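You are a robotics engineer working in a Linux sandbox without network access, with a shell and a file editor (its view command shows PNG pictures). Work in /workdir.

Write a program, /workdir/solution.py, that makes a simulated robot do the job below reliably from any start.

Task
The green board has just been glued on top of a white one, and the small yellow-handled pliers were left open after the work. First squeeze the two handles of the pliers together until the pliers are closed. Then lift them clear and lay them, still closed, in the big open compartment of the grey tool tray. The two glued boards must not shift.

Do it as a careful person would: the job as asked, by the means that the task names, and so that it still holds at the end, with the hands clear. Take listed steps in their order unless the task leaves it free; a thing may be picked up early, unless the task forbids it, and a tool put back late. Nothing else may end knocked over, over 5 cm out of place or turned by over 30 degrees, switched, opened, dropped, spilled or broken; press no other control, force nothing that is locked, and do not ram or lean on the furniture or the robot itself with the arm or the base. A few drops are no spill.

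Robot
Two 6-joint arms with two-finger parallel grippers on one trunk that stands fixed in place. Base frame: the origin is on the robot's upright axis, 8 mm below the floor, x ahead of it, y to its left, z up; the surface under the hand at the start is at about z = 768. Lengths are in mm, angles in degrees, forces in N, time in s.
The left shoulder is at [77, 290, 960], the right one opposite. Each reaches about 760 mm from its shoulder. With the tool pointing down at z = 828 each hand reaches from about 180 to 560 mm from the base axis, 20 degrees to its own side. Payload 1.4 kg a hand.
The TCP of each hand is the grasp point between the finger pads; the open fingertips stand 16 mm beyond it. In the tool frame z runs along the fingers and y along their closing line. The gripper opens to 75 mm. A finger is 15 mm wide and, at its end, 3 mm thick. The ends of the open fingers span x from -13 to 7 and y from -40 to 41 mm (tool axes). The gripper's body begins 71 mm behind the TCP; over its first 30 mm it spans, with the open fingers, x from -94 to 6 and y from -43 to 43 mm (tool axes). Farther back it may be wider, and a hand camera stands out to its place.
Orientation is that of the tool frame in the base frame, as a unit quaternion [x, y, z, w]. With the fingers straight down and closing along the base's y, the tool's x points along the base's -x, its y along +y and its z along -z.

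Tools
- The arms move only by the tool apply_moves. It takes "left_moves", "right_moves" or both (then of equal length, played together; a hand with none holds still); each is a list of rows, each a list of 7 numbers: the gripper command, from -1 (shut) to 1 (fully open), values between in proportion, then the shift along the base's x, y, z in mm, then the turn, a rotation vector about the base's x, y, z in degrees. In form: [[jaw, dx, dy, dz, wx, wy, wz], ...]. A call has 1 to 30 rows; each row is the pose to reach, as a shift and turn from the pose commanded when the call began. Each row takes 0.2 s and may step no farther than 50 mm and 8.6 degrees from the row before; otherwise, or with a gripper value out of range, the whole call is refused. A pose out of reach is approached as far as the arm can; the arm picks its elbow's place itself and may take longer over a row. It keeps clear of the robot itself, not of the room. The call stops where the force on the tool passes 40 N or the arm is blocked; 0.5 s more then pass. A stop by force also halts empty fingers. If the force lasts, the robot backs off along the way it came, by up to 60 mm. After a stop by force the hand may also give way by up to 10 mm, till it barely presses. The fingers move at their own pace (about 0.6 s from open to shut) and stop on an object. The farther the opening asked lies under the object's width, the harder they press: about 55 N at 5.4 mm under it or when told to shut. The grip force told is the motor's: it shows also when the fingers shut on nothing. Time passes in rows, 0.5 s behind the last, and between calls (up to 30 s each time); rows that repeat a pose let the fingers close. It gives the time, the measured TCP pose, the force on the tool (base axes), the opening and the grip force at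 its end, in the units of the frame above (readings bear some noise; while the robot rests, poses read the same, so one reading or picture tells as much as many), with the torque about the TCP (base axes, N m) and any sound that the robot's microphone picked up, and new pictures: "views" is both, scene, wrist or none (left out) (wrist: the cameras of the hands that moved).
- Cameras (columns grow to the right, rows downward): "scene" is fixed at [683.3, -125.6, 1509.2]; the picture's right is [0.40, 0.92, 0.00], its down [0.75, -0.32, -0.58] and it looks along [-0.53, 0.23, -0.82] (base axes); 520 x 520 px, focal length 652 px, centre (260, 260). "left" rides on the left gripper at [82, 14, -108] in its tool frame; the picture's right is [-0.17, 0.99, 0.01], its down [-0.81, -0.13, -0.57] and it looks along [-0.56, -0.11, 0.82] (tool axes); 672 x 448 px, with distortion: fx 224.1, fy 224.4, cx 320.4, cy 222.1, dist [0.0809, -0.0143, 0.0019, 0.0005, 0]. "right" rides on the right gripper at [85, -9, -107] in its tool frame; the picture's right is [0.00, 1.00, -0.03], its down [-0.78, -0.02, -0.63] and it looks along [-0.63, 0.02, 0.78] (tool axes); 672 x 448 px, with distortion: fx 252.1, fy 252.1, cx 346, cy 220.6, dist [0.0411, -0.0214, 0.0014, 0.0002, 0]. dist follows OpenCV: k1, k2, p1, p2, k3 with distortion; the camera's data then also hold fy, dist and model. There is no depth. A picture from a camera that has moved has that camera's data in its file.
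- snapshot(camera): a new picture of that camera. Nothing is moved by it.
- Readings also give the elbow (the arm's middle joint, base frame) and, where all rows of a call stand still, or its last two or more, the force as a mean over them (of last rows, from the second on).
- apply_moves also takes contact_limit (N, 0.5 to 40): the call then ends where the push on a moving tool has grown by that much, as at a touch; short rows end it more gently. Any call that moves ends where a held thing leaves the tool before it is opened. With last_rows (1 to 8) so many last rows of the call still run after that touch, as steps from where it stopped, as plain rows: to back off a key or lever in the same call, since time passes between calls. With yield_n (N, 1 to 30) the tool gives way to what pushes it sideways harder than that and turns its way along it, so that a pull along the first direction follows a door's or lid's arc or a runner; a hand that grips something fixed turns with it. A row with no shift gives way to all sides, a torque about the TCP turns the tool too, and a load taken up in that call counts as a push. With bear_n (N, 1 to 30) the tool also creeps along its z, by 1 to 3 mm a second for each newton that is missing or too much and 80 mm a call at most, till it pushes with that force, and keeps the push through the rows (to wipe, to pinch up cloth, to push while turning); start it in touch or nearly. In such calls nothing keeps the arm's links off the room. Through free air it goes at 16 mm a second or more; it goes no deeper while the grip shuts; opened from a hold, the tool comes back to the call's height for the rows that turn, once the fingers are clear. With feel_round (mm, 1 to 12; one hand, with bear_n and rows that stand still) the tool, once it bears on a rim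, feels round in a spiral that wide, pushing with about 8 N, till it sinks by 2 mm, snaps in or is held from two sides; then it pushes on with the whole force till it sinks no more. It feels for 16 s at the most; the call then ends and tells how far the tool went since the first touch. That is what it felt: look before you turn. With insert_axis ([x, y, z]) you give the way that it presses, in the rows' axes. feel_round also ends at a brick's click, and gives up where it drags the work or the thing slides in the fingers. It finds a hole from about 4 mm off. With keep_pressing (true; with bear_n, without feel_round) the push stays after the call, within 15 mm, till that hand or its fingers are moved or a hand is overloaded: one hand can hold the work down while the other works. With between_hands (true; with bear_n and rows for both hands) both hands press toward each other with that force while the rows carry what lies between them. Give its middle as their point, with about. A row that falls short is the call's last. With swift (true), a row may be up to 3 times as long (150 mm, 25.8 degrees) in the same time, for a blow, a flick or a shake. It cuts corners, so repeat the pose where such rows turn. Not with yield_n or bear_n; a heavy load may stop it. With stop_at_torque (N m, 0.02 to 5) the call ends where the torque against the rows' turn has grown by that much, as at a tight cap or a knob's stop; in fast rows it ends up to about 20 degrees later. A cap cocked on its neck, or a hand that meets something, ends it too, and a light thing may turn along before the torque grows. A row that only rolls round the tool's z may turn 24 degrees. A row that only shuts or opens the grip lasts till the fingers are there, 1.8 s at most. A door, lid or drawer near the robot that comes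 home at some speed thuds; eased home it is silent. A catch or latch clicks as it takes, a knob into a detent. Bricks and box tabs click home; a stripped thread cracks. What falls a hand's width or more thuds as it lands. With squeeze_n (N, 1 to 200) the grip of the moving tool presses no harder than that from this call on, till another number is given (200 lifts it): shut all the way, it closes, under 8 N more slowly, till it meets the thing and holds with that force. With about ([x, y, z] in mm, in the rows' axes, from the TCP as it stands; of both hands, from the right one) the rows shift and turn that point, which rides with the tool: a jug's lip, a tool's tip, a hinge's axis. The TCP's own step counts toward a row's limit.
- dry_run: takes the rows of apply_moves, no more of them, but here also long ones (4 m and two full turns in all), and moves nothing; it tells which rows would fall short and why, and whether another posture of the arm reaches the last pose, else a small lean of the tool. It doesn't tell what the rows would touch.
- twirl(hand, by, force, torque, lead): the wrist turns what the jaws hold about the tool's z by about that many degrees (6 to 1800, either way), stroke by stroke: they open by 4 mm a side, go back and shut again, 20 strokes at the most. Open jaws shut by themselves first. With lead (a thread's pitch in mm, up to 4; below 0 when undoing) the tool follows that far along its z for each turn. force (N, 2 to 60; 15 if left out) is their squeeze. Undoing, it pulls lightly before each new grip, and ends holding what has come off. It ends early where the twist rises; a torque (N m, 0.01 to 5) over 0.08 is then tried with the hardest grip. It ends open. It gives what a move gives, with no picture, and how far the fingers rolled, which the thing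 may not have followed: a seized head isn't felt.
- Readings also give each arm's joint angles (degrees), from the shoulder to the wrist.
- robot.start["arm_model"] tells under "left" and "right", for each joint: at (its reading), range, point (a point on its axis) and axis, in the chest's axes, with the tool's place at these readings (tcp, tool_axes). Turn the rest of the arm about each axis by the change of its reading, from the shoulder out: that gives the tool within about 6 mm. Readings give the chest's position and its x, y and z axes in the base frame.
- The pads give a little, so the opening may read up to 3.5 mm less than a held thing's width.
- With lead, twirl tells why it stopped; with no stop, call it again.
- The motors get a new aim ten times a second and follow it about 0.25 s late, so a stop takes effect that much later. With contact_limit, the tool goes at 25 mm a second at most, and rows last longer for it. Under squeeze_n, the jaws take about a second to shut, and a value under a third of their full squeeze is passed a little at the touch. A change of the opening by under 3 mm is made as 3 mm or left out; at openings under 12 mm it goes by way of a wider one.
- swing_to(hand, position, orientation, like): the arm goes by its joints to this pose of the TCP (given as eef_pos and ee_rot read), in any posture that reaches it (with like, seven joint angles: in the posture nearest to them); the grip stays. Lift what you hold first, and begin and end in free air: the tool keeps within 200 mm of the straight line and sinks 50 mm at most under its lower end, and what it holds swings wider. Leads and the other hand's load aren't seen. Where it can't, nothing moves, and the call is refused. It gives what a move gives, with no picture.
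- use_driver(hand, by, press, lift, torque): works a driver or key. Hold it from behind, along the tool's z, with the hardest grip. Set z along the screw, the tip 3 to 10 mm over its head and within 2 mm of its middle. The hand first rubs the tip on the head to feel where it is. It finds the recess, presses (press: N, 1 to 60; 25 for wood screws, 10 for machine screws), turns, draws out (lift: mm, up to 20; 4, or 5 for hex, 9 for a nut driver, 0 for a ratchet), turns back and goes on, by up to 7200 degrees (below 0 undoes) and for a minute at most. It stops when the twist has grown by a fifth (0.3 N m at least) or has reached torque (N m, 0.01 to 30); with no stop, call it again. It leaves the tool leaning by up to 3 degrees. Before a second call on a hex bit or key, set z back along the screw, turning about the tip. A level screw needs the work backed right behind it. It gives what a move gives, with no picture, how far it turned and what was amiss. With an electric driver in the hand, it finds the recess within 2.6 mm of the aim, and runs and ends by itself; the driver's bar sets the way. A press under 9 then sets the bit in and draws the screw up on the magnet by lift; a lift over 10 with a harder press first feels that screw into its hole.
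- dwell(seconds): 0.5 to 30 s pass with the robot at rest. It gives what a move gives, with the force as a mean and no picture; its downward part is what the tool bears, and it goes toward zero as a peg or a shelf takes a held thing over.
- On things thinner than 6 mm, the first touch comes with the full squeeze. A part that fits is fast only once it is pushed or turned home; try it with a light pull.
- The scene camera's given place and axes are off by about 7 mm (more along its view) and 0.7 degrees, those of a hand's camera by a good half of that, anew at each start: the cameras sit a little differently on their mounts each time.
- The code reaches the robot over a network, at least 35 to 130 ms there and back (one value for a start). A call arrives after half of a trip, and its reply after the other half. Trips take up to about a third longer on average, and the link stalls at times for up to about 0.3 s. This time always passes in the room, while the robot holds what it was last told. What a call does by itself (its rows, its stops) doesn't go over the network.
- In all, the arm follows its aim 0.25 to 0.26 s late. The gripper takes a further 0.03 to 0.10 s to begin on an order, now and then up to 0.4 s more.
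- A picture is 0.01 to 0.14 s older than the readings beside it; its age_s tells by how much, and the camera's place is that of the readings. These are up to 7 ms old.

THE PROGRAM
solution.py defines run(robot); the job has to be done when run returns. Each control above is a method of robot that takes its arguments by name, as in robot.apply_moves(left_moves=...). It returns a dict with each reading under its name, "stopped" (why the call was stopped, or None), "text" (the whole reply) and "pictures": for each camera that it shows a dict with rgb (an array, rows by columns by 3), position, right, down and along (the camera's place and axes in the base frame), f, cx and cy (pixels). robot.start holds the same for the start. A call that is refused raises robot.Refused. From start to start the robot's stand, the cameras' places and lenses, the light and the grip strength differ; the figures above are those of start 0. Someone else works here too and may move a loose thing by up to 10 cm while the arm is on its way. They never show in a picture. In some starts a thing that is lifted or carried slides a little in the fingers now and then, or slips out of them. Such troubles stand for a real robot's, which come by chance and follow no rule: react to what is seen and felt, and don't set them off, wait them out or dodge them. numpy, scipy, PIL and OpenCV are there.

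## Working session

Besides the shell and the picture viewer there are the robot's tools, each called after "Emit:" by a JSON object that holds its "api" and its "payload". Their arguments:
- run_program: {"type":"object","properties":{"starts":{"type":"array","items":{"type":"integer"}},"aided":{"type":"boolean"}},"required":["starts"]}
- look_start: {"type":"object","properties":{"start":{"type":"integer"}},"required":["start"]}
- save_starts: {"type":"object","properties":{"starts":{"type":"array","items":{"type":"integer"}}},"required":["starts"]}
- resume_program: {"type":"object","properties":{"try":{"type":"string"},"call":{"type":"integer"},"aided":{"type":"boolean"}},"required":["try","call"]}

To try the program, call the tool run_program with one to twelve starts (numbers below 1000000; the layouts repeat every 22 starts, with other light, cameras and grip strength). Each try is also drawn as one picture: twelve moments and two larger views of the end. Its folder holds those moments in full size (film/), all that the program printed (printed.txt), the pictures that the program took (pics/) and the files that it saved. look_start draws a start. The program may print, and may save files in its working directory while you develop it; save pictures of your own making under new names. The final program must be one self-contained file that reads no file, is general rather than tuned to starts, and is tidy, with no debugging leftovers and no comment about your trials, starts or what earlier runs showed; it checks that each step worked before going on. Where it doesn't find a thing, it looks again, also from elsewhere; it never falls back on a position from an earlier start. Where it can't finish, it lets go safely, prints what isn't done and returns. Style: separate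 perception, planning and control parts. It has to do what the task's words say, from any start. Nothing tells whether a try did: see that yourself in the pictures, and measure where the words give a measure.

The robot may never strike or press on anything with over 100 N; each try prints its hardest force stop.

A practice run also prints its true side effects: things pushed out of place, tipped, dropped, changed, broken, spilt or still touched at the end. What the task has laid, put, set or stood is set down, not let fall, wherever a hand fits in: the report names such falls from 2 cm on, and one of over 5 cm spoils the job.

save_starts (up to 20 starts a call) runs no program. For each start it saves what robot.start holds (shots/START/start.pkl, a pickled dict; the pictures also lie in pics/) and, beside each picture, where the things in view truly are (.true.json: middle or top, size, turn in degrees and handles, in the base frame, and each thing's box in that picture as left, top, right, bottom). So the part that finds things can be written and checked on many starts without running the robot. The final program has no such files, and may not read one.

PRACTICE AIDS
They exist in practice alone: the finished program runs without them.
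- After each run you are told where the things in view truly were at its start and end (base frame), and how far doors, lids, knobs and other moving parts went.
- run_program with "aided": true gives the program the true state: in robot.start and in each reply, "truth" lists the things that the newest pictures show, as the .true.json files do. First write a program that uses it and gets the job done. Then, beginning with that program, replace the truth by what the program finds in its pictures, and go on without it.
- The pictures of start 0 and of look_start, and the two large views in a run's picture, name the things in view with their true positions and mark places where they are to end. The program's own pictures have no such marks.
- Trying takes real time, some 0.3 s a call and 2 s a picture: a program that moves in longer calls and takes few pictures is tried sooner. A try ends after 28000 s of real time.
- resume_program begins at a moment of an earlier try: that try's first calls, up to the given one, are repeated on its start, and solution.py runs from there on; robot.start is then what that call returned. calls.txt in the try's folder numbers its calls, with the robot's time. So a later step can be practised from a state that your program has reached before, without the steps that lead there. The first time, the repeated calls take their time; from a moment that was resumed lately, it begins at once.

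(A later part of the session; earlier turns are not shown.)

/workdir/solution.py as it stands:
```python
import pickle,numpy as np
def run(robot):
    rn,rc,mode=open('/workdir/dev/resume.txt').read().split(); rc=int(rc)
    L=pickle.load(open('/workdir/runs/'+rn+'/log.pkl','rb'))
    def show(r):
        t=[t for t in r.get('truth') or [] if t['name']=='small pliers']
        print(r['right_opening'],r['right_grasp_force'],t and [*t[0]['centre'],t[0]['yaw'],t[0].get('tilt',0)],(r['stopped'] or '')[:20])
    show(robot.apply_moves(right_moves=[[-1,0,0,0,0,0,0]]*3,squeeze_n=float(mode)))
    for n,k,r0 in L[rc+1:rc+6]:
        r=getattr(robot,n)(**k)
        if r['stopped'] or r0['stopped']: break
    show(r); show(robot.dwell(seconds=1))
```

View /tmp/a.png

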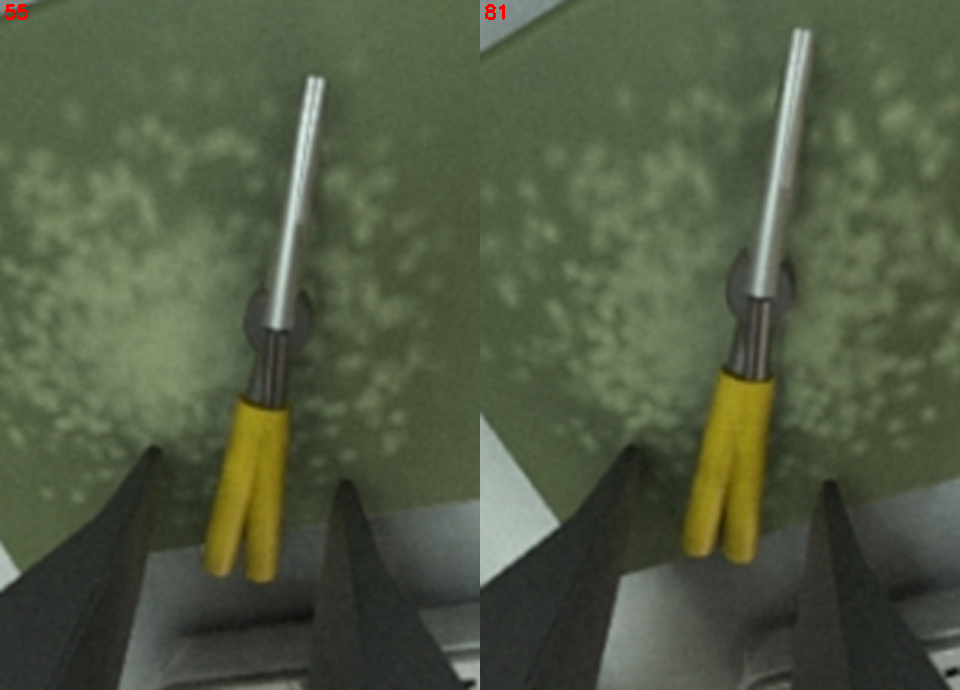

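```bash
cd /workdir/dev && cat build.sh && wc -l p1_perception.py p2_control.py p3_debug.py && cat p2_control.py
```

```text
#!/bin/bash
cd /workdir/dev; cat p1_perception.py p2_control.py > main.py; cat main.py "$@" > ../solution.py; python3 -c "import sys; sys.path.insert(0,'..'); sys.dont_write_bytecode=True; import solution"
  606 p1_perception.py
  725 p2_control.py
   46 p3_debug.py
 1377 total


# ===================================================================== planning

TIP_CLEARANCE = 2.0             # the fingers' least distance from the green board's top
BOARD_MARGIN = 4.0              # and from its sides
GRIP_DISTANCES = (36, 44, 29, 52, 23)       # from the pivot, the best first
NOSE_GRIP = -22
DEEPEST_GRIP = 8.0              # of the fingertips below the handles' axis
STEEPEST_HAND = 18.0            # how far the hand tilts to follow the pliers
LONGEST_PULL = 25.0
LIFT_HEIGHT = 50.0
CARRY_HEIGHT = 44.0             # of the held pliers' underside above the table, over the tray
LOOK_HEIGHT = 95.0              # of the fingertips above the table


@dataclass
class Bench:
    """What is known of the work place."""
    table_z: float = ROUGH_TABLE_Z
    board: np.ndarray = None
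    tray: Tray = None
    screwdriver: np.ndarray = None

    def board_distance(self, points):
        return box_distance(transform(inverse(self.board), points), 0, BOARD_HALF)

    def tray_distance(self, points):
        return box_distance(self.tray.from_base(points), 0, RIM_HALF + RIM_WIDTH / 2)

    def screwdriver_distance(self, spots):
        """Distance of points in the tray's frame from the screwdriver's side."""
        if self.screwdriver is None:
            return np.full(spots.shape[:-1], np.inf)
        return np.linalg.norm(spots[..., None, :2] - self.screwdriver, axis=-1).min(axis=-1) - SCREWDRIVER_RADIUS

    def room_in_bay(self, spots):
        """How much room points in the tray's frame have in the big compartment."""
        return np.minimum(-box_distance(spots, BAY_MIDDLE, BAY_HALF),
                          self.screwdriver_distance(spots))

    def surface(self, points, margin=0.0):
        """The height of the highest thing within the margin of each point."""
        spots, inner_margin = self.tray.from_base(points), max(margin, 0)
        in_tray = np.select([self.room_in_bay(spots) > inner_margin,
                             box_distance(spots, BAY_MIDDLE, BAY_HALF) < -inner_margin,
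                             box_distance(spots, PLATE_MIDDLE, PLATE_HALF) < -inner_margin],
                            [FLOOR_Z, FLOOR_Z + 2 * SCREWDRIVER_RADIUS, 0.0], RIM_Z)
        return np.select(
            [self.tray_distance(points) < margin, self.board_distance(points) < margin],
            [self.tray.pose[2, 3] + in_tray * self.tray.size, self.board[2, 3]], self.table_z)

    def finger_limit(self, points, margin=0.0):
        """How low a finger may go at each point. It may touch anything but the glued boards."""
        over_board = np.where(self.board_distance(points) < BOARD_MARGIN,
                              self.board[2, 3] + TIP_CLEARANCE, -np.inf)
        return np.maximum(self.surface(points, margin), over_board)

    def room_under(self, points, margin):
        return np.min(points[:, 2] - self.finger_limit(points, margin))


class Reach:
    """Tells from the arm's model which poses, as the arm reads them, it reaches with ease."""

    JOINT_MARGINS = np.array([3, 3, 0, 24, 2, 3, 6])        # the elbow stays well bent

    def __init__(self, model, chest):
        self.start = np.array(model["at"], float)
        self.limits = np.array(model["range"], float).T + np.outer([1, -1], self.JOINT_MARGINS)
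        self.points = transform(chest, model["point"])
        self.axes = np.array(model["axis"]) @ chest[:3, :3].T
        self.tool = chest @ make_pose(model["tcp"],
                                      Rotation.from_matrix(np.transpose(model["tool_axes"])))

    def _forward(self, angles):
        turns = Rotation.from_rotvec(self.axes * (angles - self.start)[:, None], degrees=True)
        chain, points, axes = np.eye(4), [], []
        for turn, point, axis in zip(turns.as_matrix(), self.points, self.axes):
            points.append(transform(chain, point))
            axes.append(chain[:3, :3] @ axis)
            joint = np.eye(4)
            joint[:3, :3], joint[:3, 3] = turn, point - turn @ point
            chain = chain @ joint
        pose = chain @ self.tool
        return pose, np.c_[np.radians(np.cross(axes, pose[:3, 3] - points)), axes].T

    def reaches(self, pose):
        angles = self.start
        for _ in range(20):
            now, jacobian = self._forward(angles)
            miss = step_between(now, pose)
            if np.abs(miss).max() < 0.1:
                angles = (angles + 180) % 360 - 180
                return np.all((self.limits[0] - 1e-6 <= angles) & (angles <= self.limits[1] + 1e-6))
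            change = np.linalg.lstsq(jacobian, miss, rcond=None)[0]
            angles = angles + change / max(1.0, np.abs(change).max() / 25)
        return False

    def bearing(self, point):
        """The direction from the shoulder to a point."""
        x, y = point[:2] - self.points[0, :2]
        return np.degrees(np.arctan2(y, x))

    def heading(self, pose):
        """The hand's heading, counted so that the wrist can turn straight between two of them."""
        bearing = self.bearing(pose[:3, 3])
        return bearing + (yaw_of(pose) - bearing) % 360 - 180

    def leaned(self, pose, error, most):
        """The pose leaned away from the shoulder just enough to be reached, or None."""
        across = level_pose([0, 0, 0], self.bearing(pose[:3, 3]))[:3, 1]
        for lean in np.arange(0, most + 0.1, 3):
            trial = stepped(pose, np.r_[0, 0, 0, -across * lean])
            if self.reaches(trial @ inverse(error)):
                return trial
        return None


def hand_pose(tips, heading):
    """The tool pointing down, its fingertips at a point, its camera looking along the heading."""
    return level_pose(tips, heading) @ step_pose([0, 0, TIP_END, 0, 180, 0])


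def plan_looking(pliers, bench, arm, baseline):
    """Two hand poses from which the camera looks along the pliers, past the fingers."""
    middle = [*pliers.along(HANDLE_MIDDLE)[:2], bench.table_z + LOOK_HEIGHT]

    def poses(heading):
        return [hand_pose(transform(level_pose(middle, heading), [-22, aside, 0]), heading)
                for aside in (-baseline / 2, baseline / 2)]

    pairs = sorted((poses(yaw_of(pliers.pose) + turn) for turn in (0, 180)),
                   key=lambda pair: abs(arm.turn_to(pair[0])))
    return next((pair for pair in pairs
                 if all(arm.reach.leaned(pose, arm.error, 24) is not None for pose in pair)),
                poses(arm.reach.bearing(middle)))


def finger_hull(opening):
    """Points round both fingers, in the tool frame."""
    return np.array([[x, side * (opening / 2 + part * (TIP_THICKNESS + FINGER_FLARE * h)), TIP_END - h]
                     for h in range(0, 29, 4) for side in (-1, 1) for part in (0, 1)
                     for x in (TIP_FRONT, TIP_BACK, TIP_BACK - FINGER_RAKE * h)])


def lowest_tip(tool, opening):
    return transform(tool, finger_hull(opening))[:, 2].min()


def settled(pliers, bench):
    """The pliers put exactly onto the surface under them, if they were seen lying flat on it."""
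    ground = bench.surface(pliers.along(np.linspace(-5, HANDLE_MIDDLE, 6)))
    middle = pliers.along(HANDLE_MIDDLE)
    z = ground.max() + PIVOT_HEIGHT * pliers.size
    if np.ptp(ground) > 1 or not -10 < middle[2] - z < 4 or abs(pliers.slope) > 6:
        return pliers
    return replace(pliers, pose=levelled(pliers.pose, z))


def is_put_away(pliers, bench):
    """Whether the pliers lie shut on the floor of the big compartment."""
    ends = bench.tray.from_base(pliers.along([-NOSE_LENGTH, HANDLE_TO]))
    return (pliers.shut and ends[:, 2].max() < FLOOR_Z + PIVOT_HEIGHT + 8
            and box_distance(ends, BAY_MIDDLE, BAY_HALF).max() < 0)


@dataclass
class Grip:
    """A place for the fingers at the pliers."""
    distance: float             # from the pivot, at size 1
    opening: float
    tool: np.ndarray            # the tool's pose in the pliers' frame

    @property
    def round_handles(self):
        return self.distance > HANDLE_FROM and self.opening > 0


def pose_at_pliers(pliers, arm, distance, turn, most_lean, roll=0.0):
    """The tool's pose with its fingertips level with the handles' axis, or None if out of reach.

    turn is 0 with the camera over the nose, 180 with it over the handles' ends.
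    """
    slope = np.clip(pliers.slope, -STEEPEST_HAND, STEEPEST_HAND)
    line = make_pose(pliers.along(distance),
                     Rotation.from_euler("ZYX", [yaw_of(pliers.pose), -slope, roll], degrees=True))
    pose = arm.reach.leaned(line @ hand_pose([0, 0, 0], turn), arm.error, most_lean)
    if pose is not None:
        pose[:3, 3] += line[:3, 3] - transform(pose, [0, 0, TIP_END])
    return pose


def plan_grip(pliers, bench, arm, handle_distances):
    """The best grip for which the arm reaches and the fingers have room, or None.

    Where a wall is too near the handles, the pliers are taken at the pivot or the nose.
    As a last resort a finger's flank may nudge the tray.
    """
    narrow = [0, NOSE_GRIP] if pliers.shut else [0]
    for distances, play, margin in ((handle_distances, 11, 4), (handle_distances, 6, 3),
                                    (handle_distances, 3.5, 0), (narrow, 3.5, 0),
                                    ([*handle_distances, *narrow], 3, -3.5)):
        for most_lean, turn, distance in product((0, 15), (0, 180), distances):
            pose = pose_at_pliers(pliers, arm, distance, turn, most_lean)
            if pose is None:
                continue
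            opening = pliers.width_at(distance + PAD_REACH) + 2 * play
            room = bench.room_under(transform(pose, finger_hull(opening)), margin)
            if room > 2:
                pose = raised(pose, -min(room, DEEPEST_GRIP))
                return Grip(distance, opening, inverse(pliers.pose) @ pose)
    return None


def roomier_place(pliers, bench):
    """The short level shift that takes the pliers away from walls."""
    pivot = pliers.along(0)
    shifts = np.array([[x, y, 0] for x, y in product(range(-110, 111, 2), repeat=2)])
    walls = KDTree(shifts[bench.finger_limit(pivot + shifts) > pivot[2] - 2])
    shifts = shifts[np.linalg.norm(shifts, axis=1) < LONGEST_PULL]
    parts, wanted = pliers.along([-NOSE_LENGTH, 0, 30, HANDLE_TO]) - pivot, [8, 20, 24, 20]
    lacking = np.max(wanted - walls.query(parts + shifts[:, None])[0], axis=1, initial=0)
    return shifts[np.argmin(lacking + 0.1 * np.linalg.norm(shifts, axis=1))]


def plan_pull(pliers, bench, arm):
    """How shut fingertips draw the pliers off a wall: a place just over them and a shift, or None."""
    shift = roomier_place(pliers, bench)
    away = -np.sign(shift @ pliers.pose[:3, 1])
    for most_lean, distance, roll, turn in product((0, 24), (50, 36, 0), (0, 10, 20), (0, 180)):
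        pose = pose_at_pliers(pliers, arm, distance, turn, most_lean, roll * away)
        if pose is None or not shift.any():
            continue
        pose = raised(pose, PIVOT_HEIGHT * pliers.size)
        if bench.room_under(transform(pose, finger_hull(0)), -2) > 0:
            return Grip(distance, 0.0, inverse(pliers.pose) @ raised(pose, 3)), shift
    return None


def plan_laying(held, bench, arm):
    """The tool pose that lays the held pliers where the compartment has most room, or None.

    held gives the pliers in the tool frame.
    """
    tray = bench.tray
    middle = (HANDLE_TO - NOSE_LENGTH) / 2 * held.size
    half_width = held.width_at(HANDLE_TO) / 2
    body = [[x * held.size, y, 0] for x, y in ((-NOSE_LENGTH, 0), (HANDLE_TO, half_width),
                                               (HANDLE_TO, -half_width))]
    shape = np.r_[body, transform(inverse(held.pose), finger_hull(2 * half_width + 12))]
    places = np.array([[*(BAY_MIDDLE + shift), FLOOR_Z]
                       for shift in product(np.arange(-30, 31, 3), repeat=2)])
    best, best_score = None, -np.inf
    for yaw in range(0, 360, 10):
        turn = level_pose([0, 0, 0], yaw) @ make_pose([-middle, 0, PIVOT_HEIGHT * held.size])
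        rooms = bench.room_in_bay(places[:, None] + transform(turn, shape) / tray.size).min(axis=1)
        upright = tray.pose @ make_pose(places[rooms.argmax()] * tray.size) @ turn @ inverse(held.pose)
        score = rooms.max() - 0.02 * abs(arm.turn_to(upright))
        if rooms.max() < 2 or score < best_score:
            continue
        pose = arm.reach.leaned(upright, arm.error, 24)
        if pose is None:
            continue
        laid = replace(held, pose=pose @ held.pose)
        score -= 0.3 * np.linalg.norm(step_between(upright, pose)[3:]) + 0.8 * abs(laid.slope)
        if score > best_score:
            floor = tray.to_base([0, 0, FLOOR_Z])[2]
            best, best_score = raised(pose, floor - underside(held, pose)), score
    return best


def underside(held, tool):
    """The height of the lowest point of the held pliers or of the fingers."""
    pliers = replace(held, pose=tool @ held.pose)
    heights = pliers.along([-NOSE_LENGTH, 0, HANDLE_TO])[:, 2]
    return min(np.min(heights - held.size * np.array([NOSE_RADIUS, PIVOT_HEIGHT, HANDLE_RADIUS])),
               lowest_tip(tool, held.width_at(HANDLE_MIDDLE)) - 1)


# ====================================================================== control

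FULL_OPENING, EMPTY_OPENING = 75.0, 0.5
SQUEEZE_FORCE = 50.0
TOUCH_LAG = 11.0                # the hand trails its aim by less than this in free air
DRAG_LAG = 25.0                 # and by less than this while it drags the pliers
ATTEMPTS = 10


class Setback(Exception):
    """A step didn't work; the job can go on with a fresh look."""


class Failure(Exception):
    """The job can't go on."""


class Arm:
    """One arm: the pose that it is told, the pose that it reads, and how wrong that reading is."""

    def __init__(self, robot, side):
        self.robot, self.side, self.reply = robot, side, robot.start
        chest = make_pose(robot.start["chest position"],
                          Rotation.from_matrix(np.transpose(robot.start["chest axes"])))
        self.reach = Reach(robot.start["arm_model"][side], chest)
        self.aim = self.reading
        self.error = np.eye(4)
        self.asked_opening = FULL_OPENING
        self.free_lag = 0.0         # as last measured while sinking through the air

    @property
    def reading(self):
        return make_pose(self.reply[f"{self.side}_eef_pos"],
                         Rotation.from_quat(self.reply[f"{self.side}_ee_rot"]))

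    @property
    def pose(self):
        return self.reading @ self.error

    @property
    def opening(self):
        return self.reply[f"{self.side}_opening"]

    @property
    def lag(self):
        """How far the hand stays above the height that it is told."""
< truncated lines 334-407 >
...ift[:2])), 0, 0, 0, 0], pace=2)
        self.shift([*-self.pull, 0, 0, 0, 0])

    def ease(self):
        """Take the downward pull off the joints, so that they don't slip while the jaws move."""
        self.shift([0, 0, max(self.lag - 1.5, 2.5), 0, 0, 0])

    def take_picture(self):
        """A picture from this hand, with fresh readings."""
        self._play([self.aim], views="wrist")
        return self.reply["pictures"][self.side]

    def set_opening(self, opening):
        self.asked_opening = min(opening, FULL_OPENING)
        self._play([self.aim] * 3, squeeze_n=SQUEEZE_FORCE)


class Job:
    def __init__(self, robot):
        self.robot = robot
        self.arm = Arm(robot, "right")
        self.bench = Bench()
        self.mount = None           # the hand camera's pose in the tool frame
        self.mount_agreement = 0.7  # what a picture of the fingers has to beat to tell the mount
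        self.held = None            # the pliers in the tool frame, while they are held
        self.held_width = None
        self.setbacks = 0

    # ------------------------------------------------------------------ looking

    def scene_view(self):
        return View(self.robot.snapshot(camera="scene")["pictures"]["scene"], SCENE_TILT_DOUBT)

    def note_mount(self, view):
        """Measure how the camera sits on the hand, unless a clear picture has told that already."""
        if self.mount_agreement < 0.9 and self.arm.opening > FULL_OPENING - 5:
            tool, agreement = find_fingers(view, self.arm.reading, self.arm.opening)
            if agreement > self.mount_agreement:
                self.mount, self.mount_agreement = inverse(tool) @ view.pose, agreement

    def hand_view(self):
        """A picture from the hand, with the camera's pose as well as it is known."""
        arm = self.arm
        view = View(arm.take_picture(), HAND_TILT_DOUBT)
        self.note_mount(view)
        view.pose = arm.pose @ (inverse(arm.reading) @ view.pose if self.mount is None else self.mount)
        return view

    def note_tray(self, view, tray):
        bench = self.bench
        bench.tray = tray.stood_on(bench.table_z, view.eye)
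        line = find_screwdriver(view, bench.tray)
        bench.screwdriver = bench.screwdriver if line is None else line

    def place_hand(self, view, seen, known):
        """Correct the hand and its view so that a thing is seen where it is known to be.

        If the thing was moved, only its height and tilt count. Gives the correction.
        """
        moved = levelled(seen, known[2, 3])
        change = np.abs(step_between(known, moved))
        correction = (moved if change[:2].max() > 10 or change[5] > 3 else known) @ inverse(seen)
        self.arm.error = inverse(self.arm.reading) @ correction @ self.arm.pose
        view.pose = correction @ view.pose
        return correction

    def look(self):
        """Take a picture from the hand and place the hand by the tray or, next to it, the board.

        Gives the view and whether that worked.
        """
        bench, view = self.bench, self.hand_view()
        board = find_board(view, bench.table_z, bench.board)
        tray = find_tray(view, bench.table_z, bench.tray.size)
        board_shows = board is not None and (not tray or share_table(board, tray))
        by_board = board_shows and bench.board_distance(self.arm.pose[:3, 3]) < (15 if tray else 80)
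        if by_board:
            correction = self.place_hand(view, board, bench.board)
        elif tray:
            correction = self.place_hand(view, tray.pose, bench.tray.pose)
        else:
            return view, False
        if board_shows:
            bench.board = levelled(correction @ board, bench.board[2, 3])
        if tray:
            self.note_tray(view, replace(tray, pose=correction @ tray.pose))
        return view, True

    def look_from(self, pose, pace):
        """Go to a pose and look; if no landmark shows there, go on toward the tray's bit holes."""
        way = (self.bench.tray.to_base(HOLES.mean(axis=0)) - pose[:3, 3])[:2]
        for distance, height in ((0, 0), (45, 0), (90, 50)):
            self.arm.travel(stepped(pose, np.r_[unit(way) * distance, height, 0, 0, 0]), pace)
            view, placed = self.look()
            if placed:
                break
        return view, placed

    def search_views(self):
        """Ever new views of the table, from the scene camera and from the hand in several places."""
        yield self.scene_view()
        for spot in ([330, -180], [340, -40], [320, 90], [430, -130], [330, -330]):
            self.rise(LOOK_HEIGHT + 30)
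            tips = np.r_[spot, self.bench.table_z + LOOK_HEIGHT + 30]
            self.arm.travel(hand_pose(tips, self.arm.reach.bearing(tips) - 30))
            yield self.hand_view()
            yield self.scene_view()

    def survey(self):
        """Find the boards, which tell the table's height, and the tray."""
        bench = self.bench
        for view in self.search_views():
            board = find_board(view, bench.table_z, None)
            if board is not None:
                bench.board, bench.table_z = levelled(board, board[2, 3]), board[2, 3] - STACK_HEIGHT
                view.pose = bench.board @ inverse(board) @ view.pose
                if tray := find_tray(view, bench.table_z, 1.0):
                    return self.note_tray(view, tray)
        raise Failure("the boards or the tray can't be found")

    def spot_pliers(self, view):
        """The pliers as one view shows them, taken to lie on what is under them, or None."""
        z = self.bench.table_z + STACK_HEIGHT + PIVOT_HEIGHT
        sight = sight_handles(view, z)
        if sight is None:
            return None
        z = float(self.bench.surface(sight.middle_at(z))) + PIVOT_HEIGHT
        like = Pliers(make_pose(sight.middle_at(z) - [HANDLE_MIDDLE, 0, 0]), 1.0, OPEN_SPREAD)
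        return fit_pliers([sight], like, ["spread", "size"]) or like

    def measure_pliers(self, rough):
        """The pliers as two pictures from close by show them, or None."""
        arm, bench = self.arm, self.bench
        middle = rough.along(HANDLE_MIDDLE)
        sights = []
        for pose in plan_looking(rough, bench, arm, baseline=(70, 50, 90)[self.setbacks % 3]):
            view, _ = self.look_from(pose, pace=25)
            sights.append(sight_handles(view, middle[2]))
        if not all(sights) or self.mount is None:
            return None
        like = replace(rough, pose=make_pose(UP * crossing_height(*sights)))
        pliers = fit_pliers(sights, like, ["spread", "size", "height", "slope"])
        if pliers is None or not -3 < pliers.along(HANDLE_MIDDLE)[2] - bench.table_z < 70:
            return None
        return settled(pliers, bench)

    def find_pliers(self):
        """Search for the pliers from ever new places till they can be measured."""
        for view in chain([self.hand_view()], self.search_views()):
            rough = self.spot_pliers(view)
            if rough and (pliers := self.measure_pliers(rough)):
                return pliers
        raise Failure("the pliers can't be found")

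    def pliers_at_fingers(self, view, like, free):
        """The pliers as a view from the hand shows them between the fingers, or None."""
        sight = sight_handles(view, like.along(HANDLE_MIDDLE)[2])
        return sight and fit_pliers([between_fingers(sight, self.arm.pose, self.arm.opening)],
                                    like, free)

    def check_held(self, view):
        """Make sure that the pliers are still in the fingers, and note it if they have slid."""
        arm = self.arm
        if arm.opening < 0.6 * self.held_width:
            raise Setback("the pliers slipped")
        like = replace(self.held, pose=arm.pose @ self.held.pose)
        seen = self.pliers_at_fingers(view, like, ["slope"])
        if seen and 7 < np.abs(step_between(like.pose, seen.pose)).max() < 60:
            self.held = replace(seen, pose=inverse(arm.pose) @ seen.pose)

    # ------------------------------------------------------------------- acting

    def rise(self, height):
        """Go straight up till the fingertips are at least this high above the table."""
        missing = self.bench.table_z + height + TIP_END - self.arm.pose[2, 3]
        if missing > TOUCH_LAG:
            self.arm.travel(raised(self.arm.pose, missing), pace=12)

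    def approach(self, pliers, grip):
        """Bring the fingers down to the grip, looking after each stage; give the pliers as last seen."""
        arm, bench = self.arm, self.bench
        goal = pliers.pose @ grip.tool
        above = bench.table_z + STACK_HEIGHT + 45 - lowest_tip(goal, grip.opening)
        arm.asked_opening = grip.opening
        arm.travel(raised(goal, above + 20))
        arm.travel(raised(goal, above), pace=10)
        touched = False
        for _ in range(12):
            view, _ = self.look()
            if grip.round_handles:              # elsewhere the fingers hide them
                seen = self.pliers_at_fingers(view, pliers, ["spread", "size"])
                if not seen or np.abs(step_between(pliers.pose, seen.pose)).max() > 8:
                    raise Setback("the pliers aren't where they were")
                pliers = seen
            goal = pliers.pose @ grip.tool
            miss = step_between(arm.pose, goal)
            tips = lowest_tip(arm.pose, grip.opening)
            height = tips - lowest_tip(goal, grip.opening)
            free = min(height, tips - bench.board[2, 3] - TIP_CLEARANCE) - 11
            lined_up = np.linalg.norm(miss[:2]) < 5 and np.abs(miss[3:]).max() < 3
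            if free > 5:
                arm.shift(np.r_[miss[:2], -min(free, 25), miss[3:]], pace=5)
            elif lined_up and -0.9 < height < (3.5 if touched else 1.1):
                return pliers
            elif lined_up and height > 0 and not touched:
                touched = arm.lower(height, least_step=0.4, aside=miss[:2])
                arm.ease()
            else:
                arm.shift([0, 0, 30 - free, 0, 0, 0])
                touched = False
        raise Setback("the hand doesn't settle at the pliers")

    def pull_free(self, pliers):
        """Draw the pliers away from a wall, so that the fingers have room beside them."""
        plan = plan_pull(pliers, self.bench, self.arm)
        if plan is None:
            raise Setback("the fingers can't get at the handles")
        grip, shift = plan
        self.approach(pliers, grip)
        self.arm.lower(3 * HANDLE_RADIUS, least_step=1.0)
        self.arm.drag(shift)

    def squeeze(self, pliers, grip):
        """Shut the fingers on the pliers; if that is at the handles, make sure that they closed."""
        arm = self.arm
        pliers = self.approach(pliers, grip)
        if grip.round_handles:
            pliers = replace(pliers, spread=SHUT_SPREAD)
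        arm.set_opening(0.0)
        excess = arm.opening - pliers.width_at(grip.distance + PAD_REACH)
        if not -5 < excess < 0.8 or arm.opening < EMPTY_OPENING:
            arm.set_opening(grip.opening)
            raise Setback("the pliers didn't close" if excess > 0 else "the fingers missed the pliers")
        self.held = replace(pliers, pose=inverse(arm.pose) @ pliers.pose)
        self.held_width = arm.opening

    def lift(self):
        arm = self.arm
        arm.travel(raised(arm.pose, LIFT_HEIGHT), pace=5)
        self.check_held(self.look()[0])

    def carry(self):
        """Take the pliers over the big compartment; give the tool pose that lays them there."""
        arm, bench = self.arm, self.bench
        tray_in_place = False
        for _ in range(5):
            goal = plan_laying(self.held, bench, arm)
            if goal is None:
                raise Setback("the arm doesn't reach a free place in the compartment")
            aloft = raised(goal, bench.table_z + CARRY_HEIGHT - underside(self.held, goal))
            if tray_in_place:
                arm.travel(aloft, pace=10)
                return goal
            expected = bench.tray.pose
            view, placed = self.look_from(aloft, pace=15)
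            self.check_held(view)
            tray_in_place = placed and np.linalg.norm(step_between(expected, bench.tray.pose)) < 20
        raise Setback("the tray isn't where it was")

    def lay(self, goal):
        """Bring the pliers down to the compartment's floor and leave them there."""
        arm = self.arm
        for height in (25, 12):
            arm.shift(step_between(arm.pose, raised(goal, height)), pace=5)
        self.check_held(self.hand_view())
        self.set_down()

    def set_down(self):
        """Lower the held pliers till they rest on what is under them, and open the fingers."""
        arm, held, self.held = self.arm, self.held, None
        if held is None or arm.opening < EMPTY_OPENING:
            return
        try:
            arm.lower(underside(held, arm.pose) - self.bench.table_z + 3, least_step=1.0)
            arm.ease()
        finally:
            arm.set_opening(arm.opening + 14)

    def perform(self):
        """Do the job; return only when a fresh look shows that it is done."""
        self.note_mount(View(self.robot.start["pictures"]["right"], HAND_TILT_DOUBT))
        left = Arm(self.robot, "left")
        left.travel(hand_pose([270, 370, left.pose[2, 3]], 0), pace=35)
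        self.survey()
        laid = False
        for _ in range(ATTEMPTS):
            try:
                self.rise(LOOK_HEIGHT)
                self.arm.set_opening(FULL_OPENING)
                pliers = self.find_pliers()
                grip = plan_grip(pliers, self.bench, self.arm,
                                 np.roll(GRIP_DISTANCES, -(self.setbacks // 2)))
                if is_put_away(pliers, self.bench) and (laid or grip is None):
                    return
                laid = False
                if grip is None:
                    self.pull_free(pliers)
                    continue
                self.squeeze(pliers, grip)
                self.lift()
                self.lay(self.carry())
                laid = True
            except Setback as setback:
                print(f"Trying again: {setback}.")
                self.setbacks += 1
                with suppress(Setback):
                    self.set_down()
        raise Failure("too many attempts went wrong")

    def withdraw(self):
        """Leave the hand empty and clear of everything."""
        with suppress(Setback, self.robot.Refused):
            self.set_down()
        with suppress(Setback, self.robot.Refused):
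            self.rise(LOOK_HEIGHT + 40)


def run(robot):
    job = Job(robot)
    try:
        job.perform()
        print("Done: the pliers lie closed in the tray's big compartment.")
    except (Failure, Setback, robot.Refused) as reason:
        print(f"Not done: the pliers don't lie closed in the tray, because {reason}.")
    finally:
        job.withdraw()
```

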